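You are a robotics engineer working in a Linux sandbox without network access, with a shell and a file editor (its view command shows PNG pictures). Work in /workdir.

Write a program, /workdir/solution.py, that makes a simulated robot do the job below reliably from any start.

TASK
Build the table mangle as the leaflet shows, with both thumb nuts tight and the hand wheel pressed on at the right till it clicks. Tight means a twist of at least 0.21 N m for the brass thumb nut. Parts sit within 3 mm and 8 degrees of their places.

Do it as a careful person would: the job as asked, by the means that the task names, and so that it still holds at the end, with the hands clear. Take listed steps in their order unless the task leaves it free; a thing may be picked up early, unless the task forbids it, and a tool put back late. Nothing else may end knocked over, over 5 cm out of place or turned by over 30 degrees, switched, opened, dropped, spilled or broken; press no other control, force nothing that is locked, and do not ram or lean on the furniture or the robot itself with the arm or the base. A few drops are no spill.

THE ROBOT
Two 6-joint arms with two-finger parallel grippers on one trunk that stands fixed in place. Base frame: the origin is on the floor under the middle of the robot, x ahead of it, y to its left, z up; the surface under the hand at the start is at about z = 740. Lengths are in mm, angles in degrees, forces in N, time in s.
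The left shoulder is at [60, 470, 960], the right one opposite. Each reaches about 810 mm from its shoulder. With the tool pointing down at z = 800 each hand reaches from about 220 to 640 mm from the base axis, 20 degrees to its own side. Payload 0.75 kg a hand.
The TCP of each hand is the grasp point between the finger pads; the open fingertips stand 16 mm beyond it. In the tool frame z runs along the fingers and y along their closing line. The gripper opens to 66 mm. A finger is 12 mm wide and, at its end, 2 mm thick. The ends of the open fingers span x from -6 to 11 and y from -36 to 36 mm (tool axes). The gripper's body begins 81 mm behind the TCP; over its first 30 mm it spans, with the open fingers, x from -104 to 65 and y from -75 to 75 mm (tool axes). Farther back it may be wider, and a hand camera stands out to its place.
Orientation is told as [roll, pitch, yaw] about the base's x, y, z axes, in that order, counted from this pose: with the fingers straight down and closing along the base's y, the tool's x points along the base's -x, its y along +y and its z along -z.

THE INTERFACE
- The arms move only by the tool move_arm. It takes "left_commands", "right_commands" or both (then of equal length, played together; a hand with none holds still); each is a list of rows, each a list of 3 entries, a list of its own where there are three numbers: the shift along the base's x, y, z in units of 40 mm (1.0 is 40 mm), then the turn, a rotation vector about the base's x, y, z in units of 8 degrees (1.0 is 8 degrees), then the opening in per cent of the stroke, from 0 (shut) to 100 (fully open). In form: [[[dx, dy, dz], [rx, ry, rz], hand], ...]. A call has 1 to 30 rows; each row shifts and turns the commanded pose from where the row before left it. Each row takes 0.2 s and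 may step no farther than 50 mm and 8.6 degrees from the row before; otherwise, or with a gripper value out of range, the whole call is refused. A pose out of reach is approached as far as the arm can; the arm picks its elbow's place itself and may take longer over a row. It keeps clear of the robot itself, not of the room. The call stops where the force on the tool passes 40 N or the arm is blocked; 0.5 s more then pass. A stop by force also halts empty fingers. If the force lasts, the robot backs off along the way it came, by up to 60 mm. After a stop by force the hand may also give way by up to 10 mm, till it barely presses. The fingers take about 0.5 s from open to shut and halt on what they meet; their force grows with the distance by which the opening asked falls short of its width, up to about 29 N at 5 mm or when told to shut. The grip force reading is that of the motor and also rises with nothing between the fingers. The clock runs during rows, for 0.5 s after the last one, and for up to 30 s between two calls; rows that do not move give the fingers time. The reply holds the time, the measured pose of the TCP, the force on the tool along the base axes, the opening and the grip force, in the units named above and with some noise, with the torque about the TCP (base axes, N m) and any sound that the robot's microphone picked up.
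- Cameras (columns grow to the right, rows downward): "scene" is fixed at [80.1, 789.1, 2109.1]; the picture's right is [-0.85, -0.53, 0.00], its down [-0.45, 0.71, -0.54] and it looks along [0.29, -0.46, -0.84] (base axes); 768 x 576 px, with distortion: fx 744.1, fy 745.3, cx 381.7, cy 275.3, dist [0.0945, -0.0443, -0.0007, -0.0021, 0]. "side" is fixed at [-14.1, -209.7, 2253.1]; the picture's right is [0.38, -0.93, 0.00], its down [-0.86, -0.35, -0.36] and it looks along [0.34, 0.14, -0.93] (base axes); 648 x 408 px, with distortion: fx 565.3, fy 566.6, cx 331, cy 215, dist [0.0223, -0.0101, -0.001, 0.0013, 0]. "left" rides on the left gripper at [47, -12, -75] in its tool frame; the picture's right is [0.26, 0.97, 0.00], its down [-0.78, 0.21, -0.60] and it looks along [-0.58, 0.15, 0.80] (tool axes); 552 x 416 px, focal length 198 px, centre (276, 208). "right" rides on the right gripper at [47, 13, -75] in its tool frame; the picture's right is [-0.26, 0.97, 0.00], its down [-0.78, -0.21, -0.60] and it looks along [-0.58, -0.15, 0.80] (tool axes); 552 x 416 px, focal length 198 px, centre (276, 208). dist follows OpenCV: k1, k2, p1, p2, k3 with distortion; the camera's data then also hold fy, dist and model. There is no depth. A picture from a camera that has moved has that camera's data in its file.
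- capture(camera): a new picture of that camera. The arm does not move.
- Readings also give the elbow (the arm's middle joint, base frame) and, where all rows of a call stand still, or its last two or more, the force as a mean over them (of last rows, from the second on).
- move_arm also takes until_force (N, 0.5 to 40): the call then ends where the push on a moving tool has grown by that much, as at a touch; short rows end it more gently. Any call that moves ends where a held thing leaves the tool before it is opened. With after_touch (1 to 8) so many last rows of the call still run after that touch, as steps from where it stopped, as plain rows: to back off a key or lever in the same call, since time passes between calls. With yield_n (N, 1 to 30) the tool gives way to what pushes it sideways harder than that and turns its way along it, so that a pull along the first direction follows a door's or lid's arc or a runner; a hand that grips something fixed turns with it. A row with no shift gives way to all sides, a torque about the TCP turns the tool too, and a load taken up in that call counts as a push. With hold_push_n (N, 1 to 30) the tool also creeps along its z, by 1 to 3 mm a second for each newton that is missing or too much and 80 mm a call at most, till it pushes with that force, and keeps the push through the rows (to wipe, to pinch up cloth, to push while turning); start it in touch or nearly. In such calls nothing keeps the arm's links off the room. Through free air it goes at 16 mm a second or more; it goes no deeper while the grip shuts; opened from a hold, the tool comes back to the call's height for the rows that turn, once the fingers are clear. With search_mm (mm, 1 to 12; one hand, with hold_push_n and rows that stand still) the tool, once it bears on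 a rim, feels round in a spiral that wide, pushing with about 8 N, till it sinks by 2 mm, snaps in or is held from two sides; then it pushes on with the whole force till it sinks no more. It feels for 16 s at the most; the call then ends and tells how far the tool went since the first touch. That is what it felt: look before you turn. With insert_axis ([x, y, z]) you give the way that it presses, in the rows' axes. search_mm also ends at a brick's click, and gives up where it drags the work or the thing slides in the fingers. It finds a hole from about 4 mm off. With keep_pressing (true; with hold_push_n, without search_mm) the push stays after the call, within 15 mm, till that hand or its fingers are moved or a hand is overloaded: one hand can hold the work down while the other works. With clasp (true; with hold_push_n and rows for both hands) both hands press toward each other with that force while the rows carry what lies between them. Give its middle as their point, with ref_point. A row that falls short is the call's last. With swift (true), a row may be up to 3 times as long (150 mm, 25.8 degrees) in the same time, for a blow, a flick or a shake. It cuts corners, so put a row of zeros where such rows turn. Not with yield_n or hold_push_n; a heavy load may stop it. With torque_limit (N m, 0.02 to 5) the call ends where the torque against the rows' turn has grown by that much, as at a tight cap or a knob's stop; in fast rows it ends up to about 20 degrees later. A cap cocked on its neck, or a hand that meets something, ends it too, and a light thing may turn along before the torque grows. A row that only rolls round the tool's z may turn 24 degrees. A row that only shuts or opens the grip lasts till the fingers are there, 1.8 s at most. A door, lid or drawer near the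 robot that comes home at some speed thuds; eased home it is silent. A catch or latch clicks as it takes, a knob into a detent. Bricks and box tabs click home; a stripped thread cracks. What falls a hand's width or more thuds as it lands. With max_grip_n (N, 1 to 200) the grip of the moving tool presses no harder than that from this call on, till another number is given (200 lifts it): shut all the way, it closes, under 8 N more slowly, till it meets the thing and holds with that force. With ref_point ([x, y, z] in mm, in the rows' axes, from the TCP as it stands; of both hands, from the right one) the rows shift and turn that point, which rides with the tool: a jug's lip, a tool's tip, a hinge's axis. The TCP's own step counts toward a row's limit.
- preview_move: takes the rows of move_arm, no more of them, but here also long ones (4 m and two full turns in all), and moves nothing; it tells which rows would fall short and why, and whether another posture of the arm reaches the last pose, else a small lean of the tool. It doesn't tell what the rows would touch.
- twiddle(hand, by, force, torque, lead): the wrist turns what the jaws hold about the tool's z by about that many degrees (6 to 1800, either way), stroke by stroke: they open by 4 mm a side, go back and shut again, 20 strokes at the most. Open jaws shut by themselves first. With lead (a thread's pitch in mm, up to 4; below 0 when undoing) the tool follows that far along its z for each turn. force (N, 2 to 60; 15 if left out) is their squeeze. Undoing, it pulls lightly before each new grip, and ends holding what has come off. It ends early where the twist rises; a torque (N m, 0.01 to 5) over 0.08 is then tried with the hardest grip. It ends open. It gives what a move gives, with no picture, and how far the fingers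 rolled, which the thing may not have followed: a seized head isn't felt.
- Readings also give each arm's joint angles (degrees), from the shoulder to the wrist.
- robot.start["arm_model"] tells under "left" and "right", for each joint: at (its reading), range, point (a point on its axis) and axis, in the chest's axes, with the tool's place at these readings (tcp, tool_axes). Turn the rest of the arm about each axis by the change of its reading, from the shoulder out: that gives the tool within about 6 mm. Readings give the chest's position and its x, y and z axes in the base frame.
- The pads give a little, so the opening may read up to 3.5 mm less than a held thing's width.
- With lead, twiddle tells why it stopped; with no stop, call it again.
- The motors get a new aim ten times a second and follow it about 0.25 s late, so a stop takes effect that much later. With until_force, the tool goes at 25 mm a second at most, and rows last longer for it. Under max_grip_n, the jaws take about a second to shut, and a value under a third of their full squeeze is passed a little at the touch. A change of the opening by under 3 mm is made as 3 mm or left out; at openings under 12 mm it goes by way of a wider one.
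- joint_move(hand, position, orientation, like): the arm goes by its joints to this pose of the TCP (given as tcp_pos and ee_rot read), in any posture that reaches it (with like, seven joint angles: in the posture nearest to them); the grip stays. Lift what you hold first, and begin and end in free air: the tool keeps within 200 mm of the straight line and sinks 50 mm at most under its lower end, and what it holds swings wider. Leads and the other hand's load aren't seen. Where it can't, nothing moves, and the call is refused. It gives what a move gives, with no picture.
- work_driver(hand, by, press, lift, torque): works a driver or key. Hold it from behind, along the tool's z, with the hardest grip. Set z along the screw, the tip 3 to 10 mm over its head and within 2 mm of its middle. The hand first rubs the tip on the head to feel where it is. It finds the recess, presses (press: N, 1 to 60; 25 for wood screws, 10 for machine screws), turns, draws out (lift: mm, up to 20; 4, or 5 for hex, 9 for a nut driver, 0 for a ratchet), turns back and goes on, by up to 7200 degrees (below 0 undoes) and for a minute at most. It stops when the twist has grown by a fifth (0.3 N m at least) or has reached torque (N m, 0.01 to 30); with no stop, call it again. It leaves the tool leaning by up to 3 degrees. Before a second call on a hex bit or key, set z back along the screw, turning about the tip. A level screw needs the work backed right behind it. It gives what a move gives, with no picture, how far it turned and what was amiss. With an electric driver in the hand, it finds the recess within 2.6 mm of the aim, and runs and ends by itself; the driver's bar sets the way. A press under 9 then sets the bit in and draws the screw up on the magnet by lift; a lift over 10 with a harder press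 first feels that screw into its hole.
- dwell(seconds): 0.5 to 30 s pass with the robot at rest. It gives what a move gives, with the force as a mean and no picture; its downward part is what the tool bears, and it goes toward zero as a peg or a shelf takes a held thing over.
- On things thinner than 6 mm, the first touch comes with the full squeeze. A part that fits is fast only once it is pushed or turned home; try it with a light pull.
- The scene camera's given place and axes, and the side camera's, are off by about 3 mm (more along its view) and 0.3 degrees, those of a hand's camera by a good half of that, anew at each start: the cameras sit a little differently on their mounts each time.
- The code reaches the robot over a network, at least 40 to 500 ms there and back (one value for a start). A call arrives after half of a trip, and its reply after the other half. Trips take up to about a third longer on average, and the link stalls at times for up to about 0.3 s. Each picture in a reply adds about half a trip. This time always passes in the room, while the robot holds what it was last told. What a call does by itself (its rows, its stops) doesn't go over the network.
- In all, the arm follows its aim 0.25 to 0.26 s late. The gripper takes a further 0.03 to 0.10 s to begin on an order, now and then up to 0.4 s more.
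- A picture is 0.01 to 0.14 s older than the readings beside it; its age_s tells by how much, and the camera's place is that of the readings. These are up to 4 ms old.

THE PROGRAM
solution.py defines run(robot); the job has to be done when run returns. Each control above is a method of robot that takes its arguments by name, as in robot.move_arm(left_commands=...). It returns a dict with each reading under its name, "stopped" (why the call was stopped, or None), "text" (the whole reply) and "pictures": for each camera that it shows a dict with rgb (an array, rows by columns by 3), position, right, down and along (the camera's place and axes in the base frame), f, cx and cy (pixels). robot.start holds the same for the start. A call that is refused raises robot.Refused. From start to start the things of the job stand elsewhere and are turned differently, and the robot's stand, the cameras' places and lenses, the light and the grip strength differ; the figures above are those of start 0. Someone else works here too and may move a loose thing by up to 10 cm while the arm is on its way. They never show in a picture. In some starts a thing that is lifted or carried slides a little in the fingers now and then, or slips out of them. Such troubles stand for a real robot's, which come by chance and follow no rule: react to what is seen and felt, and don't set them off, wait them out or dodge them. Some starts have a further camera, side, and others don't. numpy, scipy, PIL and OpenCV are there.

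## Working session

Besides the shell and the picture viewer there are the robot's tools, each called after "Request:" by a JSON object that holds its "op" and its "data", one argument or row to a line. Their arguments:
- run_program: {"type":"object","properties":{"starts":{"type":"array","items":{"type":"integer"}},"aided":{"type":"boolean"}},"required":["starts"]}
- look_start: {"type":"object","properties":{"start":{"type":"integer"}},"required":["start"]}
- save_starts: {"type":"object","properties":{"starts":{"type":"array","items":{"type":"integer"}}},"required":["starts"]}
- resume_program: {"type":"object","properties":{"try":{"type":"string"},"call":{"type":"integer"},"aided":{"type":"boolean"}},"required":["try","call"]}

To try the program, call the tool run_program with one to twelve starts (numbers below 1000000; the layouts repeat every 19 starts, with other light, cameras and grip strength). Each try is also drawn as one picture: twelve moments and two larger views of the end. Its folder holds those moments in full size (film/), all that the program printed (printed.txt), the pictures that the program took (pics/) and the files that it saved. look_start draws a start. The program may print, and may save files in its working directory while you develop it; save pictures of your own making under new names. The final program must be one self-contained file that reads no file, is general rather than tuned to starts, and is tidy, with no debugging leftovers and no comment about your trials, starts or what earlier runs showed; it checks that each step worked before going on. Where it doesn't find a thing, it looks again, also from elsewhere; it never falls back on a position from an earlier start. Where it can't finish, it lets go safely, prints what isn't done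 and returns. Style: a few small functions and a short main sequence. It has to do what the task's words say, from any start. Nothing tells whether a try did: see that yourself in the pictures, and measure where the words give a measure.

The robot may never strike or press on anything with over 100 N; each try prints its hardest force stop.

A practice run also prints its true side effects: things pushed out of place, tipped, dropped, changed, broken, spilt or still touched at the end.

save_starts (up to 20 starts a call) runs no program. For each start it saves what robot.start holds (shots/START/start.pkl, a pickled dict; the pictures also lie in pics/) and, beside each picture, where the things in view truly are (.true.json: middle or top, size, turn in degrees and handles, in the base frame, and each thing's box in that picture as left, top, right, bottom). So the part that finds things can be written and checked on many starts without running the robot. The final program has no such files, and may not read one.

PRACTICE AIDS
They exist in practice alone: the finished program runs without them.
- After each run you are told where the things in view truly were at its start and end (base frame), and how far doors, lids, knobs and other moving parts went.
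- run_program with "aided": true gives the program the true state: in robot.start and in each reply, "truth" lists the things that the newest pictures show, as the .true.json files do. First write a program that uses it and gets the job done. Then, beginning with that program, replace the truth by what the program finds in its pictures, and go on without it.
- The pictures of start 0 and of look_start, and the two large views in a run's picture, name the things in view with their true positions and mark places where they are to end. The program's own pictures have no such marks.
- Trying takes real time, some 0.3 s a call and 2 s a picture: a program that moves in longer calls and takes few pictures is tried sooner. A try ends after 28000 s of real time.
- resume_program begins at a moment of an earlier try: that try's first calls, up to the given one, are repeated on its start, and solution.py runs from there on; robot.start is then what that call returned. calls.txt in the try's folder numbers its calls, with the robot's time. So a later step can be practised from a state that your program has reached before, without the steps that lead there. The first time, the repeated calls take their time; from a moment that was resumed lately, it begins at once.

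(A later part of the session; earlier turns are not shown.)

```bash
cd /workdir; cat src/h_cell.py src/i_plan.py
```

```text
# ---------------------------------------------------------------- the work cell

PARKED = np.array([0, -10, 75, 0, 100, 0.0])
ERROR_DOUBT = np.array([1, 0.7, 0.7, 2.5, 1.5, 4, 1.2, 1.2, 2.2, 0.15, 0.15, 0.15, 2.2, 2.2, 1.5])
SIGHT_DOUBT = np.array([0.5, 0.5, 0.5, 0.15, 0.15, 0.15])


class Cell:
    """Both arms and what is known of the things around them."""

    def __init__(self, robot):
        self.robot, self.random = robot, np.random.default_rng(0)
        self.arms = {hand: Arm(robot, hand) for hand in SIDE}
        self.frame, self.table, self.leaflet, self.rest = Body(FRAME), Body(TABLE), Body(LEAFLET), Body(REST)
        self.parts, self.sightings, self.unseen = [], [], []

    def note(self, *_):
        pass

    def other(self, arm):
        return self.arms['left' if arm.hand == 'right' else 'right']

    def holder(self, part):
        return next((arm for arm in self.arms.values() if arm.load is part), None)

    def things(self, *without):
        """The bodies on the table whose place is known."""
        for arm in self.arms.values():
            if arm.load:
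                arm.load.pose = arm.tool() @ arm.load.in_tool
        bodies = [self.frame, self.leaflet, self.rest, *self.parts]
        return [body for body in bodies if body.pose is not None and body not in without]

    def screens(self, arm, *without):
        """The bodies that may hide something from the arm's camera."""
        return self.things(*without) + self.other(arm).bodies()

    def room(self, arm, q, width=None, far=25):
        """Least distance of the arm and its load from all else, for each row of joint angles."""
        pieces = arm.pieces(q, arm.width if width is None else width)
        fixed = self.things(arm.load) + [self.table, PLATFORM] + self.unseen
        others = self.other(arm).bodies()
        least = [gaps(shape, poses, fixed, spacing, far) for shape, poses, spacing in pieces]
        least += [gaps(shape, poses, others, 25, far + 15) - 15 for shape, poses, _ in pieces]
        if arm.load:
            carried = arm.tool(q) @ arm.load.in_tool
            least.append(gaps(arm.load.shape, carried, fixed + others, 5, far))
            least.append(gaps(arm.load.shape, inv(pieces[1][1]) @ carried, [Body(FORE_LINK, np.eye(4))], 12, far))
        return np.min(least, axis=0)

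    def is_free(self, arm, a, b, margin):
        """Whether the arm keeps its distance on the straight way between two rows of joint angles."""
        q = fill_in([a, *stages(a, b)], 14)
        need = min(margin, self.room(arm, q[[0, -1]], far=margin + 3).min() - 2)
        return all((self.room(arm, q[k::4], far=margin + 1) > need).all() for k in range(min(4, len(q))))

    def way_out(self, arm, q, margin):
        """Joint angles at which the arm has more room, the tool having gone straight there from q."""
        tool, start = arm.tool(q), self.room(arm, q[None], far=margin)[0]
        if start >= margin:
            return q
        usual = np.array([[0, 0, 1], -tool[:3, 2]])
        directions = unit(np.vstack([usual, usual.mean(0) + 0.5 * self.random.normal(size=(30, 3))]))
        tools = np.tile(tool, (len(directions), 17, 1, 1))
        tools[..., :3, 3] += directions[:, None] * np.arange(0, 170, 10)[:, None]
        ways = arm.joints(tools, q[4])
        room = self.room(arm, np.nan_to_num(ways).reshape(-1, 6), far=margin).reshape(len(ways), -1)
        fine = (room > start - 1) & (leeway(ways) > min(leeway(q) - 1, 2))
        merit = room - np.cumsum(np.where(fine, 0.1 + 1 / np.maximum(room, 1), np.inf), axis=1)
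        return ways[np.unravel_index(merit.argmax(), merit.shape)]

    def corners(self, arm, start, goal, margin):
        """The corners of a free way between two rows of joint angles."""
        outs, ins = [start], [goal]
        if self.is_free(arm, start, goal, margin):
            return ins
        for k in range(60):
            for known, end in ((outs, start), (ins, goal)):
                q = self.raised(end, k)
                if self.room(arm, q[None], far=margin)[0] >= margin and self.is_free(arm, end, q, margin):
                    known.append(q)
                    if self.is_free(arm, outs[-1], ins[-1], margin):
                        return outs[1:][-1:] + ins[1:][-1:] + [goal]
        raise Trouble(f'no free way for the {arm.hand} arm')

    def travel(self, arm, goal, margin=20):
        """Takes the arm to the joint angles: straight out of a tight place, and straight into one."""
        arm.drift = np.eye(4)
        start, end = (self.way_out(arm, q, margin + 2) for q in (arm.q, goal))
        corners = self.corners(arm, start, end, margin)
        if abs(start - arm.q).max() > 0.1:
            arm.glide(arm.tool(start), 14)
        for a, b in itertools.pairwise([start, *corners]):
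            for q in stages(a, b):
                arm.swing(q)
        if abs(end - goal).max() > 0.1:
            arm.glide(arm.tool(goal), 14)

    def raised(self, q, k):
        """Joint angles above and behind q; farther off and more random as k grows."""
        lift = 6 + 3 * min(k, 8)
        q = q + [0, -lift, 0.3 * lift, 0, 0, 0] + self.random.normal(size=6) * min(max(k - 2, 0), 15)
        q[4] = np.clip(q[4], -95, 115) if abs(q[4]) > 12 else np.copysign(12, q[4])
        return np.clip(q, [-100, -55, 20, -165, -95, -165], [100, 68, 150, 165, 115, 165])

    def park(self, arm):
        if abs(arm.q - PARKED).max() > 8:
            self.travel(arm, PARKED)

    def viewpoints(self, arm, target, distances, count=1500, steepest=85, flattest=25):
        """Joint angles at which the camera looks at the target point from about those distances."""
        u = self.random.uniform
        aim = turn(Z, u(0, 360, count)) @ turn(Y, 90 + u(flattest, steepest, count))
        aim[:, :3, 3] = target - aim[:, :3, 2] * u(*distances, (count, 1))
        cameras = aim @ turn(Z, u(0, 360, count)) @ turn(X, u(-25, -5, count))
        q = arm.joints(cameras @ inv(arm.camera_in_tool()), 1)
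        return q[leeway(q) > 4]

    def go_look(self, arm, points, distances, cost=None, margin=25, without=(), **limits):
        """Moves the camera to where it sees most of the points, and takes a picture."""
        q = self.viewpoints(arm, points.mean(0), distances, **limits)
        costs = cost(q) if cost else norm((q - arm.q) * [1.5, 1.5, 1, 0.7, 0.7, 0.5], axis=1) / 400
        order = np.argsort(costs)[:120]
        order = order[self.room(arm, q[order], far=margin + 1) > margin][:25]
        if not len(order):
            raise Trouble(f'no place for the {arm.hand} camera to look from')
        screens = self.screens(arm, *without)
        best = min(order, key=lambda i: costs[i] - Camera(arm, arm.tool(q[i])).shows(points, screens).mean())
        self.travel(arm, q[best], min(margin, 30))
        return self.look(arm)

    def look(self, arm, picture=None):
        view = View(arm, picture or self.robot.capture(camera=arm.hand)['pictures'][arm.hand])
        tone = view.balance(shift(590, 0, 740) if self.table.pose is None else self.table.pose, arm.table_tone)
        arm.table_tone = tone
        return view

    def register(self, view, doubt=2 * SIGHT_DOUBT, reaches=(3, 2, 2)):
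        """Corrects the view's pose by the frame's edges in it."""
        screens = self.screens(self.arms[view.hand], self.frame)
        fit = Fit(self.frame, [view], screens, doubt, view.pose, reaches)
        view.pose = self.frame.pose @ inv(fit.pose) @ view.pose
        return fit

    def calibrate(self):
        """Finds the arms' errors and the frame's pose that best explain all sightings of the frame."""
        def misses(x):
            frame = shift(*x[:3]) @ turn(Z, x[3])
            errors = dict(zip(self.arms, x[4:].reshape(2, -1)))
            out = [root @ step_between(np.eye(4), seen @ inv(frame) @ view.pose_with(errors[view.hand]))
                   for view, seen, root in self.sightings]
            return np.concatenate([*out, [x[2] - 740], x[4:] / np.tile(ERROR_DOUBT, 2)])

        pose = self.frame.pose
        x = np.r_[pose[:3, 3], step_between(np.eye(4), pose)[5], np.ravel([a.errors for a in self.arms.values()])]
        x = least_squares(misses, x, loss='soft_l1', f_scale=2, max_nfev=6, x_scale='jac').x
        self.frame.pose = shift(*x[:3]) @ turn(Z, x[3])
        self.table.pose = self.frame.pose
        for arm, errors in zip(self.arms.values(), x[4:].reshape(2, -1)):
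            arm.errors = errors

    def sight_frame(self, view, rough):
        """Adds a picture of the frame to the calibration, if the frame's edges fit it well."""
        reaches = (24, 24, 16, 12, 8, 6, 4, 3, 2, 2) if rough else (10, 6, 4, 3, 2, 2)
        fit = self.register(view, np.array([15, 15, 15, 4, 4, 4]) / (1 if rough else 3), reaches)
        if fit.score > 0.55 and fit.met > 80:
            root = np.linalg.cholesky(inv(inv(fit.weight) + np.diag(SIGHT_DOUBT ** 2))).T
            self.sightings.append((view, inv(view.pose) @ self.frame.pose, root))
            self.calibrate()
        return fit

    def spot_frame(self, views):
        """First guess of the frame's pose: where its shape covers the most green."""
        places = np.array(list(itertools.product(range(450, 760, 10), range(-150, 300, 10), [740])))
        points = FRAME.skin(25)
        ring = carry(shift(-10), box(-90, 90, -155, 155, 0, 0))
        ring = np.vstack([np.linspace(ring[a], ring[b], 12) for a, b in ((0, 2), (2, 6), (6, 4), (4, 0))])
        green = sum(sign * sample(view.share('green'), view.pixels(places[:, None] + cloud)).mean(1)
                    for view in views for sign, cloud in ((1, points), (-1, ring)))
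        self.frame.pose = self.table.pose = shift(*places[green.argmax()])
        return green.max() / len(views)

    def survey_frame(self, arm, count):
        """Looks at the frame in postures that differ as much as they can."""
        views, been = [], [arm.q]
        for k in range(count):
            def sameness(q):
                spread = norm((q[:, None] - np.array(been)) * [2, 1.5, 1, 0.8, 1, 0.5], axis=2)
                return -np.minimum(spread.min(1), 110) / 150 + spread[:, -1] / 800
            known = sum(view.hand == arm.hand for view, _, _ in self.sightings)
            points = carry(self.frame.pose, FRAME.skin(25))
            views.append(self.go_look(arm, points, (230, 330) if known < 2 else (180, 300), sameness,
                                      margin=60 if known < 2 else 35, without=[self.frame]))
            self.sight_frame(views[-1], known < 3)
            been.append(arm.q)
        return views

    def overview(self, arm, y):
        """A picture of the table around y, from high above its near edge."""
        points = np.array(list(itertools.product(range(380, 760, 60), range(y - 150, y + 151, 50), [760])))

        def slant(q):
            eye = (arm.tool(q) @ arm.camera_in_tool())[:, :3, 3]
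            return norm(eye[:, :2] - [420, y], axis=1) / 600 + norm(q - arm.q, axis=1) / 1200
        return self.go_look(arm, points, (370, 450), slant, flattest=50)

    def find_frame(self):
        """Finds the frame and learns from it how far the arms' readings are off."""
        self.table.pose = shift(590, 0, 740)
        self.unseen = [Body(Shape(any=[box(330, 900, -600, 700, 700, 950), box(720, 999, -600, 700, 700, 1050)]), np.eye(4))]
        left, right = self.arms.values()
        for arm in (left, right):
            arm.feel_friction()
        self.park(right)
        views = []
        for y in (100, 0, 200, 300):
            views.append(self.overview(left, y))
            self.spot_frame(views)
            self.sight_frame(views[-1], True)
            if self.sightings:
                break
        else:
            raise Trouble('the frame was not found')
        self.unseen = [Body(shape, self.frame.pose) for shape in (Shape(any=[box(-260, 300, -600, 600, 0, 50)]), LEAFLET_ZONE)]
        views += self.survey_frame(left, 8)
        self.park(left)
        views += self.survey_frame(right, 8)
        return views
# ---------------------------------------------------------------- choosing arms and grips

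BACK_OFF, WIDE, NARROW = 40, 14, 8  # how far the hand draws back; how far the fingers open to take and to let go
SIGHT_LINE = unit(np.array([-44, 0, 81.0]))  # of a hand camera to a held part; depth along it is seen poorly
Move = collections.namedtuple('Move', 'kind arm grip width bend way cost taker', defaults=[None])


def reach_cost(q):
    least = leeway(q).min(-1)
    return np.where(least > -1.5, 5 / (np.maximum(least, -1.5) + 3), np.inf)


class Moves:
    """All arms, grips and wrist bends with which a part may go along one of the ways, or back along it.

    A cost is a hope until its move has been checked. A hold is the number of an arm and a grip."""

    def __init__(self, kind, cell, part, grips, ways, spare):
        self.kind, self.arms, self.spare = kind, list(cell.arms.values()), spare
        self.grips, self.widths, grip_costs, self.least_gaps = grips
        self.obstacles = cell.things(part) + [cell.table, PLATFORM] + cell.unseen
        way_costs, self.ways = (np.array(column) for column in zip(*ways))
        ends = self.ways[:, -1] @ self.grips[:, None]
        hopes = np.array([[reach_cost(arm.joints(ends, bend)[:, :, None]) for bend in (1, -1)] for arm in self.arms])
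        self.arm, flipped, self.grip, self.way = np.nonzero(np.isfinite(hopes))
        self.bend, self.hold = 1 - 2 * flipped, 2 * self.grip + self.arm
        self.fee = way_costs[self.way] + grip_costs[self.grip] / 2
        if kind == 'put':
            sight = ends[self.grip, self.way, :3, :3] @ SIGHT_LINE
            ahead = unit(self.ways[:, -1, :3, 3] - self.ways[:, -2, :3, 3])[self.way]
            self.fee += 1.2 * norm(np.cross(sight, ahead), axis=1)
        self.cost = self.fee + hopes[np.isfinite(hopes)] + 0.25
        self.checked = np.zeros(len(self.cost), bool)

    def check(self, chosen):
        for number, arm in enumerate(self.arms):
            i = chosen[self.arm[chosen] == number]
            way, g = self.ways[self.way[i]], self.grip[i]
            tools = np.insert(way, -1, (way[:, -2] + way[:, -1]) / 2, axis=1) @ self.grips[g, None]
            tools = np.concatenate([tools, tools[:, -1:] @ [shift(z=-BACK_OFF * k) for k in (0, 0.5, 1)]], 1)
            q, count = arm.joints(tools, self.bend[i, None]), tools.shape[1]
            opening = np.minimum(self.widths[g, None] + self.spare * (np.arange(count) >= count - 3), STROKE)
            gap = np.where(abs(np.diff(q, axis=1)).max((1, 2)) < 50, 12.0, 0)
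            for coarse, k in itertools.product((6, 1), np.roll(range(count), 3)):
                alive = np.flatnonzero(gap > self.least_gaps[g])
                for shape, poses, spacing in arm.pieces(q[alive, k], opening[alive, k]):
                    gap[alive] = np.minimum(gap[alive], gaps(shape, poses, self.obstacles, spacing * coarse, 12))
            cost = self.fee[i] + reach_cost(q) + 3 / np.maximum(gap, 1)
            self.cost[i] = np.where(gap > self.least_gaps[g], cost, np.inf)
        self.checked[chosen] = True

    def move(self, i):
        g = self.grip[i]
        return Move(self.kind, self.arms[self.arm[i]], self.grips[g], self.widths[g], self.bend[i],
                    self.ways[self.way[i]], self.cost[i])


class Handovers:
    """Pairs of moves with which one arm may pass a part to the other in the air."""

    def __init__(self, cell, part, grips, wishes, count=40000):
        u = cell.random.uniform
        poses = turn(Y, u(-50, 50, 40)) @ turn(Z, u(0, 360, 40)) @ turn(X, u(-15, 15, 40))
        poses[:, :3, 3] = u([380, -80, 980], [440, 80, 1040], (40, 3))
        self.moves = m = Moves('pass', cell, part, grips, [(0, [pose, pose]) for pose in poses], WIDE)
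        pairs = [np.zeros((2, 0), int)]
        for way, arm in itertools.product(range(40), range(2)):
            odds = [np.exp(-m.cost - wish[m.hold]) * (m.way == way) * (m.arm == (arm + k) % 2) for k, wish in enumerate(wishes)]
            if min(map(np.sum, odds)) > 0:
                pairs.append([cell.random.choice(len(p), count // 80, p=p / p.sum()) for p in odds])
        self.giver, self.taker = np.hstack(pairs)
        self.cost, self.checked = m.cost[self.giver] + m.cost[self.taker], np.zeros(len(self.giver), bool)

    def check(self, chosen):
        m = self.moves
        for number in range(2):
            i = chosen[m.arm[self.giver[chosen]] == number]
            gap = np.full(len(i), 25.0)
            for backs in ((0, 0), (0, BACK_OFF), (BACK_OFF, 0)):
                alive, pieces = np.flatnonzero(gap > 12), []
                for arm, j, back in zip(np.roll(m.arms, number), (self.giver[i[alive]], self.taker[i[alive]]), backs):
                    q = arm.joints(m.ways[m.way[j], -1] @ m.grips[m.grip[j]] @ shift(z=-back), m.bend[j])
                    gap[alive] *= leeway(q) > 3
                    pieces.append(arm.pieces(np.nan_to_num(q), m.widths[m.grip[j]] + WIDE)[1:])
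                for (a, at, spacing), (b, there, _) in itertools.product(*pieces):
                    gap[alive] = np.minimum(gap[alive], gaps(a, inv(there) @ at, [Body(b, np.eye(4))], 3 * spacing, 25))
            self.cost[i] += np.where(gap > 12, 25 / np.maximum(gap, 1) - 1, np.inf)
        self.checked[chosen] = True

    def move(self, i):
        return self.moves.move(self.giver[i])._replace(taker=self.moves.move(self.taker[i]), cost=self.cost[i])


def least_by(keys, costs, count):
    least = np.full(count, np.inf)
    np.minimum.at(least, keys, costs)
    return least


def cheapest(start, chain, limit):
    """Cost and moves of the cheapest path through the chain, if it is under the limit.

    Each link is a table with the states that its moves lead from and to; start is the cost of each first state."""
    size = len(start) + 1000
    for turn_number in range(40):
        costs = [table.cost + 0.12 * turn_number * ~table.checked + 1e-9 * np.arange(len(table.cost)) for table, _, _ in chain]
        before, after = [start[chain[0][1]]], [0]
        for (_, _, out), (_, into, _), cost in zip(chain, chain[1:], costs):
            before.append(least_by(out, before[-1] + cost, size)[into])
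        for (_, into, _), (_, _, out), cost in zip(chain[::-1], chain[-2::-1], costs[::-1]):
            after.insert(0, least_by(into, after[0] + cost, size)[out])
        totals = [sum(terms) for terms in zip(before, costs, after)]
        if totals[0].min(initial=np.inf) > limit + 0.12 * turn_number * len(chain):
            break
        best = [(table, total.argmin()) for (table, _, _), total in zip(chain, totals)]
        if all(table.checked[i] for table, i in best):
            return totals[0].min(), [table.move(i) for table, i in best]
        for (table, _, _), total in zip(chain, totals):
            i = np.flatnonzero(~table.checked & (total < np.inf))
            table.check(i[np.argsort(total[i])[:int(80 * 1.5 ** min(turn_number, 10))]])
    return np.inf, None


def lifts(poses, turns):
    return [(0, [shift(z=30) @ pose @ T, pose @ T]) for pose in poses for T in turns]


def free_places(cell, part):
    """Where the part may stand on the table, near the front edge, between the arms."""
    yaws = [0] if len(part.turns) > 2 else np.arange(0, 180, 20)
    places = np.array([cell.table.pose @ shift(x, y) @ turn(Z, yaw) @ part.rests[0]
                       for x, y, yaw in itertools.product((-245, -220, -195), range(-220, 200, 30), yaws)])
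    gap = gaps(part.shape, places, cell.things(part), 8, 40)
    inside = carry(inv(cell.table.pose) @ places, part.shape.corners)[..., 0].min(1) > TABLE.corners[0, 0] + 3
    return cell.random.permutation(places[(gap > 25) & inside])[:14 if len(yaws) == 1 else 60]


def route(cell, part, ways):
    """The moves that bring the part to the end of one of the ways: directly, or changing grip on the way."""
    ways, holder = [(cost, np.array(way) @ T) for cost, way in ways for T in part.turns], cell.holder(part)
    grips = part.grips, part.widths, part.costs, np.full(len(part.grips), 1.5)
    start, first, found = np.zeros(2 * len(part.grips)), [], (np.inf, None)
    if holder:
        held, number = [np.array([x]) for x in (inv(part.in_tool), part.held_width, 0, 0.3)], int(holder.hand == 'right')
        put = Moves('put', cell, part, held, ways, NARROW)
        found = cheapest(np.where(np.arange(2) == number, 0, np.inf), [(put, put.hold, put.hold)], 20)
        if found[0] < 6:
            return found[1]
        grips = [np.concatenate(pair) for pair in zip(grips, held)]
        start = np.where(np.arange(len(start) + 2) == len(start) + number, 0, np.inf)
    else:
        take = Moves('take', cell, part, grips, lifts([part.pose], part.turns), WIDE)
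        first = [(take, take.hold, take.hold)]
    put = Moves('put', cell, part, grips, ways, NARROW)
    last = [(put, put.hold, put.hold)]

    def consider(fee, middle):
        nonlocal found
        cost, moves = cheapest(start + fee, first + middle + last, min(found[0], 40))
        found = min(found, (cost, moves), key=lambda pair: pair[0])

    if not holder:
        consider(0, [])
    places, turns = free_places(cell, part), part.turns[::max(1, len(part.turns) // 12)]
    if found[0] > 7 and len(places):
        lay = Moves('lay', cell, part, grips, lifts(places, turns), WIDE)
        consider(3, [(lay, lay.hold, lay.way // len(turns)), (lay, lay.way // len(turns), lay.hold)])
    if found[0] > 10 and part.shape.radius > 60:
        sources = start + (least_by(take.hold, take.cost, len(start)) if first else 0)
        goals = least_by(put.hold, put.cost, len(start))
        for stages in ([sources, goals], [sources, np.zeros(len(start)), goals]):
            if found[0] > 4 + 4 * len(stages):
                tables = [Handovers(cell, part, grips, wishes) for wishes in itertools.pairwise(stages)]
                consider(4 * len(tables), [(h, h.moves.hold[h.giver], h.moves.hold[h.taker]) for h in tables])
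    if not found[1]:
        raise Trouble(f'no way to bring the {part.name} to its place')
    return found[1]
```

```bash
cd /workdir; cat src/j_find.py src/k_hand.py src/m_job.py w/hooks.py w/job.py w/go.sh w/out.sh w/rp.py w/p_drive.py w/S.py
```

```text
# ---------------------------------------------------------------- finding the parts

ROUGHLY_LYING, LYING = np.array([5, 5, 1.5, 0.4, 0.4, 8]), np.array([2.5, 2.5, 1.5, 0.4, 0.4, 4])


def fit_lying(part, pose, views, others, doubt):
    """Fits a part that lies on the table, also turned in the ways that look much alike."""
    pivot = shift(*pose[:3, 3])
    fit = best_fit(Body(part.shape, pose), views, others, doubt, pivot)
    if len(part.look_alikes) > 1:
        bodies = [Body(part.shape, fit.pose @ T) for T in part.look_alikes]
        body = max(bodies, key=lambda body: sum(evidence(body, view, others) for view in views))
        fit = Fit(body, views, others, ROUGHLY_LYING, shift(*body.pose[:3, 3]), (3, 3, 2, 2))
    return fit


def search(cell, part, views):
    """Looks for the part all over the table in the views, and takes the best fit for its pose if it is good."""
    def area(step):
        x, y = np.meshgrid(np.arange(-270, 260, step), np.arange(-620, 560, step))
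        return carry(cell.table.pose, np.dstack([x, y, 0 * x]))

    part.pose, fits = None, []
    others = cell.things() + [Body(LEAFLET_ZONE, cell.frame.pose)]
    found = [(colour, pose, view) for view in views for rest in part.rests
             for colour, pose in spot(view, part.shape, rest, area, others)]
    found.sort(key=lambda item: -item[0])
    for colour, pose, view in found[:5]:
        if colour > found[0][0] - 0.25 and all(norm(pose[:3, 3] - fit.pose[:3, 3]) > 6 for _, fit in fits):
            near = [v for v in views if v is view or v.shows(carry(pose, part.shape.skin(10)), others).mean() > 0.6]
            for yaw in (0, 90) if part.shape in (BEARING, BLOCK) else (0,):
                turned = stepped(pose, np.array([0, 0, 0, 0, 0, yaw]))
                fits.append((colour, fit_lying(part, turned, near, cell.things(), ROUGHLY_LYING)))
    fits = [(colour, fit) for colour, fit in fits if gaps(part.shape, fit.pose[None], cell.things())[0] > -3]
    if fits:
        colour, best = max(fits, key=lambda item: item[1].score + 0.3 * item[0])
        cell.note('search', part, colour, best, fits)
        if best.score + 0.3 * colour > 0.65 * part.clearness:
            part.pose = best.pose
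    return part.pose is not None


def overviews(cell, places):
    views = []
    for y in places:
        arm = cell.arms['left' if y > 50 else 'right']
        cell.park(cell.other(arm))
        views.append(cell.overview(arm, y))
    return views


def rest_under(cell, roller):
    """The pose of the rest, which holds both rollers side by side."""
    axis, middle = roller.pose[:3, 1], roller.pose[:3, 3]
    pose = shift(*middle[:2], cell.table.pose[2, 3]) @ turn(Z, np.degrees(np.arctan2(-axis[0], axis[1])))
    return pose @ shift(-42.2 * np.sign(pose[0, 0]))


def find_parts(cell):
    """Takes stock of the table; looks again from elsewhere for what is missing."""
    views = []
    for places in ((-250, -50, 150, 400), (480, 280, 0, -170), (-320, -100, 100, 340)):
        views += overviews(cell, places)
        for part in cell.parts:
            if part.pose is None and search(cell, part, views) and part.shape is GREY_ROLLER:
                cell.rest.pose = rest_under(cell, part)
        if all(part.pose is not None for part in cell.parts):
            break
    cell.unseen = [Body(LEAFLET_ZONE, cell.frame.pose)]


def find_again(cell, part):
    """Looks for a part that has gone, first around where it was last seen."""
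    part.pose, views = None, []
    for offset in (0, -90, 90, -200, 200, -400, 400):
        views += overviews(cell, [int(np.clip(part.last_seen[1] + offset, -330, 480))])
        if len(views) > 1 and search(cell, part, views):
            return
    raise Trouble(f'the {part.name} was not found')
# ---------------------------------------------------------------- taking and placing

SLIPPED, HELD = np.array([3, 0.7, 3, 1.5, 7, 1.5]), np.array([1.5, 0.7, 1.5, 1, 2.5, 1])
OFFERED = np.array([2.5, 2.5, 2.5, 1.2, 1.2, 1.2])


def sight_loose(cell, arm, part, first):
    """Corrects the pose of a part that is about to be taken; returns how it has moved."""
    view, giver, before = cell.look(arm), cell.holder(part), part.pose
    screens, pivot = cell.screens(arm, part), shift(*part.middle())
    if not first:
        fit = Fit(part, [view], screens, (OFFERED if giver else LYING) / 2, pivot)
    elif giver:
        fit = best_fit(part, [view], screens, OFFERED, pivot)
    else:
        fit = fit_lying(part, part.pose, [view], screens, ROUGHLY_LYING)
    cell.note('loose', part, view, fit)
    if fit.score < 0.42 * part.clearness:
        if not giver:
            part.last_seen = part.middle()
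            search(cell, part, [view])
        raise Trouble(f'the {part.name} was not where it had been')
    part.pose = fit.pose
    if giver:
        part.in_tool = inv(giver.tool()) @ part.pose
    return part.pose @ inv(before)


def sight_held(cell, arm, doubt=SLIPPED, at_frame=False):
    """Measures how the part lies in the hand and, at the frame, where the hand truly is."""
    part, view = arm.load, cell.look(arm)
    screens = cell.screens(arm, part)
    fit = (best_fit if doubt is SLIPPED else Fit)(part, [view], screens, doubt, arm.tool() @ shift(PAD, 0, 6))
    cell.note('held', part, view, fit)
    if fit.score > 0.35 * part.clearness:
        part.in_tool = inv(arm.tool()) @ fit.pose
    if at_frame:
        before = view.pose
        cell.note('frame', cell.frame, view, cell.register(view))
        arm.drift = view.pose @ inv(before) @ arm.drift
    return view


def grasp(cell, part, move):
    """Goes to the part, looks at it again and shuts the fingers on it."""
    arm, goal, part.pose = move.arm, move.way[-1] @ move.grip, move.way[-1]
    arm.set_fingers(move.width + WIDE)
    cell.travel(arm, arm.joints(goal @ shift(z=-BACK_OFF), move.bend))
    seen = sight_loose(cell, arm, part, True) @ goal
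    if norm(step_between(goal, seen)) > 9:
        raise Trouble(f'the {part.name} lies otherwise than was thought')
    cell.note('settle', arm.settle(seen @ shift(z=-BACK_OFF), ROUGH))
    arm.glide(seen @ shift(z=-4))
    cell.note('glide', step_between(arm.tool(), seen @ shift(z=-4)))
    seen = sight_loose(cell, arm, part, False) @ seen
    cell.note('settle', arm.settle(seen, np.array([1.5, 1.5, 2, 1.5, 1.5, 1.5])))
    arm.set_fingers(0)
    cell.note('width', arm.width, move.width, arm.reply[arm.hand + '_grip_force'], step_between(arm.tool(), seen))
    if not -4 < arm.width - move.width < 3:
        arm.set_fingers(move.width + WIDE)
        arm.glide(arm.tool() @ shift(z=-BACK_OFF))
        raise Trouble(f'the fingers missed the {part.name}')
    part.in_tool, part.held_width, arm.load = inv(arm.tool()) @ part.pose, move.width, part
    part.in_tool[1, 3] -= (part.in_tool @ move.grip)[1, 3]


def let_go(cell, arm, spare):
    """Opens the fingers and draws the hand back along them."""
    cell.things()
    part, arm.load = arm.load, None
    arm.drive([arm.q], learn=False)
    arm.set_fingers(part.held_width + spare)
    arm.glide(arm.tool() @ shift(z=-BACK_OFF))


def take(cell, part, move):
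    cell.park(cell.other(move.arm))
    grasp(cell, part, move)
    move.arm.glide(shift(z=30) @ move.arm.tool())
    sight_held(cell, move.arm)


def hand_over(cell, part, move):
    giver, taker = move.arm, move.taker.arm
    cell.park(taker)
    cell.travel(giver, giver.joints(move.way[-1] @ move.grip, move.bend))
    giver.settle(move.way[-1] @ move.grip, ROUGH)
    sight_held(cell, giver)
    width = part.held_width
    grasp(cell, part, move.taker._replace(way=[giver.tool() @ part.in_tool]))
    giver.load = None
    giver.set_fingers(width + WIDE)
    giver.glide(giver.tool() @ shift(z=-BACK_OFF))
    cell.park(giver)
    sight_held(cell, taker)


def lay(cell, part, move):
    arm = move.arm
    cell.travel(arm, arm.joints(move.way[0] @ move.grip, move.bend))
    sight_held(cell, arm)
    goal = move.way[-1] @ inv(part.in_tool)
    arm.glide(shift(z=6) @ goal)
    arm.glide(shift(z=-4) @ goal, 4)
    cell.note('lay', step_between(goal, arm.tool()))
    let_go(cell, arm, WIDE)
    part.pose = move.way[-1]


def fetch(cell, part, ways):
    """Gets the part into a hand that can put it in; returns that move."""
    for _ in range(6):
        if part.pose is None:
            find_again(cell, part)
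        move = route(cell, part, ways)[0]
        cell.note('move', move)
        if move.kind == 'put':
            return move
        {'take': take, 'pass': hand_over, 'lay': lay}[move.kind](cell, part, move)
    raise Trouble(f'no good grip on the {part.name}')


def misfit(part, pose, goal, axis):
    """How far a corner of the part at the pose is off the goal at most, across the axis and along it."""
    off = carry(pose, part.shape.corners) - carry(goal, part.shape.corners)
    return norm(np.cross(off, axis), axis=1).max(), abs(off @ axis).max()


def approach(cell, arm, near, gate, axis):
    """Brings the load to the gate in small steps, so that the joints stay wound the same way."""
    part = arm.load
    for tolerance in (0.8, 1.1, 1.5, 2):
        arm.glide(near @ inv(part.in_tool))
        for share in (0.4, 0.7, 1):
            arm.drive([arm.joints(stepped(near, share * step_between(near, gate)) @ inv(part.in_tool))])
        cell.note('approach', step_between(gate, arm.tool() @ part.in_tool))
        if misfit(part, arm.tool() @ part.in_tool, gate, axis)[0] < tolerance:
            return


def slide_in(cell, arm, end, axis):
    """Steps the load on toward the end, along the line that its guides allow; returns the distance that is left."""
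    part, free, stalls = arm.load, arm.force(), 0
    here = track = arm.tool() @ part.in_tool
    start = left = (end - here)[:3, 3] @ axis
    while left > 0.7 and stalls < (1 if left < 2.5 else 2):
        length = min(3 if min(start - left, left - 4) < 9 else 8, left + 1)
        spin = step_between(track, end)[3:] * min(1, length / left)
        ahead = (length + (here - track)[:3, 3] @ axis) * axis
        arm.drive([arm.joints(stepped(track, np.r_[ahead, spin]) @ inv(part.in_tool))], learn=False)
        here = arm.tool() @ part.in_tool
        before, left = left, (end - here)[:3, 3] @ axis
        stalls = (stalls + 1 + ((free - arm.force()) @ axis > 12)) * (before - left < length / 3)
        if before - left > length * 0.6:
            track = here
        cell.note('slide', round(left, 1), step_between(end, here), arm.force() - free)
    return left


def withdraw(arm, to, axis):
    """Draws the load back along the axis, as far as the pose."""
    back = (to - arm.tool() @ arm.load.in_tool)[:3, 3] @ axis
    arm.glide(shift(*back * axis) @ arm.tool(), 6, learn=False)


def insert(cell, part, move):
    """Brings the part along its way; where it catches at the gate, it tries a little to the sides."""
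    arm, (hover, gate, end) = move.arm, move.way
    axis = unit(end[:3, 3] - gate[:3, 3])
    near = stepped(gate, 11 * step_between(gate, hover) / norm(hover[:3, 3] - gate[:3, 3]))
    cell.travel(arm, arm.joints(hover @ move.grip, move.bend))
    sight_held(cell, arm, at_frame=True)
    arm.settle(hover @ inv(part.in_tool), ROUGH, point=part.in_tool)
    across = unit(np.cross(axis, arm.tool()[:3, :3] @ SIGHT_LINE + [0.01, 0.02, 0]))
    for depth, side in ((0, 0), (0, 0), (-2, 0), (2, 0), (0, 2), (0, -2), (-4, 0), (4, 0)):
        aside = shift(*depth * np.cross(axis, across) + side * across)
        arm.glide(near @ inv(part.in_tool))
        sight_held(cell, arm, HELD, at_frame=True)
        approach(cell, arm, aside @ near, aside @ gate, axis)
        if slide_in(cell, arm, end, axis) < 3:
            sight_held(cell, arm, at_frame=True)
            cell.note('misfit', np.array(misfit(part, arm.tool() @ part.in_tool, end, axis)))
            if max(misfit(part, arm.tool() @ part.in_tool, end, axis)) < 6:
                return
        withdraw(arm, near, axis)
    arm.glide(hover @ inv(part.in_tool))
    raise Trouble(f'the {part.name} does not go in')


def check_seat(cell, arm, part, seat):
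    """Whether the part is seen to sit at the seat."""
    pose = min((seat @ T for T in part.turns), key=lambda T: norm(step_between(part.pose, T)[3:]))
    released, part.pose = part.pose, pose
    view = cell.look(arm)
    cell.note('frame', cell.frame, view, cell.register(view))
    fit = Fit(part, [view], cell.screens(arm, part), np.array([2, 2, 2, 3, 3, 3]), shift(*part.middle()), (5, 3, 2, 2))
    cell.note('seat', part, view, fit)
    return fit.score > 0.3 and norm(fit.step[:3]) < 3


def mount(cell, part, ways, seat):
    ways, seat = [(cost, cell.frame.pose @ np.array(way)) for cost, way in ways], cell.frame.pose @ seat
    for _ in range(4):
        try:
            move = fetch(cell, part, ways)
            insert(cell, part, move)
            let_go(cell, move.arm, NARROW)
            part.seated = check_seat(cell, move.arm, part, seat)
            return
        except Trouble as trouble:
            print(trouble)
    raise Trouble(f'the {part.name} is not in its place')
# ---------------------------------------------------------------- the job


def pick_part(cell, name, side=0):
    """The loose part of that name; of two, the one that lies more to that side."""
    loose = [part for part in cell.parts if part.name == name and not part.seated]
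    return max(loose, key=lambda part: -np.inf if part.pose is None else side * part.pose[1, 3])


def steps():
    yield 'drip pan', 0, lambda cell: (pan_ways(), shift(z=10))
    for s in (-1, 1):
        yield 'bearing', s, lambda cell, s=s: (slide_ways(s, 49.5, (0, 25, 50)), shift(0, 95 * s, 49.5))
    yield 'grey roller', 0, lambda cell: (roller_ways(68, 84), shift(z=68))
    yield 'cream roller', 0, lambda cell: (roller_ways(108, 182), shift(z=108))
    for s in (-1, 1):
        yield 'pressure block', s, lambda cell, s=s: (slide_ways(s, 120, (0, 20)), shift(0, 95 * s, 120))
    for s in (-1, 1):
        yield 'buffer', s, lambda cell, s=s: (buffer_ways(shift(0, 95 * s, 120)), shift(0, 95 * s, 139.5))
    yield 'top bar', 0, lambda cell: (bar_ways(), shift(z=166.3))
    for s in (-1, 1):
        yield 'thumb nut', s, lambda cell, s=s: (nut_ways(s), shift(-19.5 * s, 95 * s, 174.4))
    yield 'feed board', 0, lambda cell: (board_ways(), shift(-52, 0, 66.6))
    yield 'hand wheel', 0, lambda cell: (wheel_ways(shift(z=68)), shift(0, -116, 68) @ turn(X, 90))
# ---- DEV HOOKS
import pickle,time,traceback,sys,os
np.set_printoptions(precision=1,suppress=True,linewidth=200)
_src=open('/workdir/w/P.py').read(); exec(_src[_src.index('def draw('):])
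class Rec:
    def __init__(s,robot):
        s._r=robot; s.start=robot.start; s.Refused=robot.Refused; s.log=[('start',{},s.pack(robot.start))]; s.n=0; s.t=0; s.truth=robot.start.get('truth')
    def pack(s,r):
        r=dict(r)
        if r.get('pictures'): r['pictures']={k:{**p,'rgb':cv2.imencode('.png',p['rgb'],[cv2.IMWRITE_PNG_COMPRESSION,1])[1]} for k,p in r['pictures'].items() if k in SIDE}
        return r
    def __getattr__(s,name):
        def call(**kw):
            try: r=getattr(s._r,name)(**kw)
            except s.Refused as e: s.log.append((name,kw,{'refused':str(e)})); say('REFUSED',name,e,np.array(kw.get('like',0))); raise
            s.n+=1; s.t=r.get('t',s.t); s.log.append((name,kw,s.pack(r)))
            if r.get('truth'): s.truth=r['truth']
            return r
        return call
def recorded(body):
    def run(robot):
        R=robot if type(robot).__name__=='Replay' else Rec(robot); globals()['ROBOT']=R; t=time.process_time()
        try: body(R)
        except Exception: traceback.print_exc(file=sys.stdout)
        print('cpu',round(time.process_time()-t),'calls',R.n)
        if R is not robot: pickle.dump(R.log,open('log.pkl','wb')); print('\n'*3000)
    return run
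def say(*a): print(f'[{ROBOT.n} {ROBOT.t:.0f}s]',*a,flush=True)
def desc(o):
    T=o.way[-1]@o.grip; q=o.arm.joints(np.array(o.way)@o.grip,o.bend)
    return f"{o.kind}:{o.arm.hand[0]} c{o.cost:.1f} w{o.width:.0f} t{np.degrees(np.arccos(-T[2,2])):.0f} az{np.degrees(np.arctan2(T[1,2],T[0,2])):.0f}{'v^'[int(T[2,0]>0)]} L{leeway(q).min():.0f} z{o.way[-1][2,3]-740:.0f}"+(' >'+desc(o.taker) if o.taker else '')
SHEET=[]
def note(cell,kind,*a):
    if kind=='search': say('search',a[0].name,round(a[1],2),round(a[2].score,2),xyz(a[2].pose))
    elif kind=='move': say(desc(a[0]))
    elif len(a)==3 and isinstance(a[2],Fit):
        body,view,fit=a; say(kind,getattr(body,'name',''),view.hand,f'{fit.score:.2f} {fit.met}',fit.step,'sd',np.sqrt(np.diag(inv(fit.weight))))
        b=body if kind=='frame' else fit.body
        try: SHEET.append(draw(view,[b],cell.things(body),size=330,pad=25,text=f'{ROBOT.n} {kind} {fit.score:.2f}'))
        except Exception as e: pass
    else: say(kind,*a)
Cell.note=note
def flush_sheet(name):
    if SHEET: tile(SHEET[:25],f'sheet_{name}.jpg',5); del SHEET[:25]
    if SHEET: flush_sheet(name+'b')
def snapshot(cell,k):
    names={id(p):i for i,p in enumerate(cell.parts)}
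    arms={h:{**{n:v for n,v in a.__dict__.items() if n not in('robot','load','reply')},'load':names.get(id(a.load))} for h,a in cell.arms.items()}
    parts=[{n:v for n,v in p.__dict__.items() if n in('pose','in_tool','held_width','seated','last_seen')} for p in cell.parts]
    pickle.dump(dict(arms=arms,parts=parts,frame=cell.frame.pose,rest=cell.rest.pose,k=k,n=ROBOT.n,start=START),open(f'snap_{k}.pkl','wb')); say('== SNAP',k)
def restore(path,robot=None):
    import types
    S=pickle.load(open(path,'rb')); c=Cell(types.SimpleNamespace(start=S['start'])); c.robot=robot; c.parts=make_parts(); globals()['START']=S['start']
    for p,d in zip(c.parts,S['parts']): p.__dict__.update(d)
    for h,a in c.arms.items():
        a.__dict__.update(S['arms'][h]); a.robot=robot; a.load=None if a.load is None else c.parts[a.load]
    c.frame.pose=c.table.pose=S['frame']; c.rest.pose=S['rest']; c.unseen=[Body(LEAFLET_ZONE,c.frame.pose)]
    if robot: robot.n=S['n']
    return c,S['k']
def begin(robot,resume=None):
    if resume: return restore(resume,robot)
    globals()['START']={**{k:v for k,v in robot.start.items() if k!='pictures'},'pictures':{h:{**robot.start['pictures'][h],'rgb':None} for h in SIDE}}
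    c=Cell(robot); c.parts=make_parts(); c.find_frame(); say('frame',xyz(c.frame.pose),len(c.sightings),[a.errors for a in c.arms.values()],[a.band*10 for a in c.arms.values()]); del SHEET[:]
    find_parts(c); return c,0
def job(robot):
    c,k0=begin(robot,RESUME); FIX(c)
    for k,(name,side,fn) in enumerate(steps()):
        if k<k0 or k in SKIP: continue
        snapshot(c,k)
        if k>LAST: break
        say('=====',name,side)
        try:
            part=pick_part(c,name,side); mount(c,part,*fn(c)); say('seated',part.seated); part.seated=True
        finally: flush_sheet(str(k))
RESUME=None; LAST=99; SKIP=[]; FIX=lambda c:None
run=recorded(job)

#!/bin/bash
# usage: go.sh 'python config lines'
cd /workdir; (cat w/job.py; echo "$1") > w/cur.py; python w/build.py w/cur.py
#!/bin/bash
# usage: out.sh [run] [exclude regex]
cd /workdir; r=${1:-$(ls runs | tail -1)}; r=$(ls -d runs/$r* | head -1); grep -v '^$' $r/printed.txt | grep -Ev "${2:-search|\] frame  |\] settle|\] glide}" | sed -e 's/ sd \[.*//' -e 's/^\[\([0-9]*\) [0-9]*s\]/\1/' -e 's/  */ /g' | cut -c1-${3:-150}
"replay a run with its own solution.py; usage: rp.py run [patchfile]"
import sys,os,pickle,cv2,types
run_dir='/workdir/runs/'+sys.argv[1]; os.makedirs('/tmp/rp',exist_ok=True); os.chdir('/tmp/rp')
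exec(compile(open(run_dir+'/solution.py').read(),'solution.py','exec'))
_f=open('/workdir/w/fake.py').read(); load=lambda p:pickle.load(open(p,'rb')); exec(_f[_f.index('class Replay'):])
if len(sys.argv)>2: exec(open('/workdir/'+sys.argv[2]).read())
run(Replay(run_dir+'/log.pkl'))
_d=Arm.drive
def drive(self,path,learn=True,**o):
    q0,w0=self.q.copy(),self.wound.copy(); _d(self,path,learn,**o)
    with np.printoptions(precision=2): say('   drive',self.hand[0],len(path),'q',np.round(self.q),'asked',path[-1]-q0,'left',path[-1]-self.q,'wound',self.wound,'F',self.reply[self.hand+'_ft_force'])
Arm.drive=drive
"load dev build offline; usage: exec, then c,k=restore(path)"
import sys,os,types
os.system('cd /workdir && python w/build.py dev >/dev/null && cp solution.py /tmp/devsol.py')
exec(compile(open('/tmp/devsol.py').read(),'/tmp/devsol.py','exec'))
ROBOT=types.SimpleNamespace(n=0,t=0)
def step_of(c,k):
    name,side,fn=list(steps())[k]; ways,seat=fn(c); return pick_part(c,name,side),[(cost,c.frame.pose@np.array(w)) for cost,w in ways],c.frame.pose@seat
```

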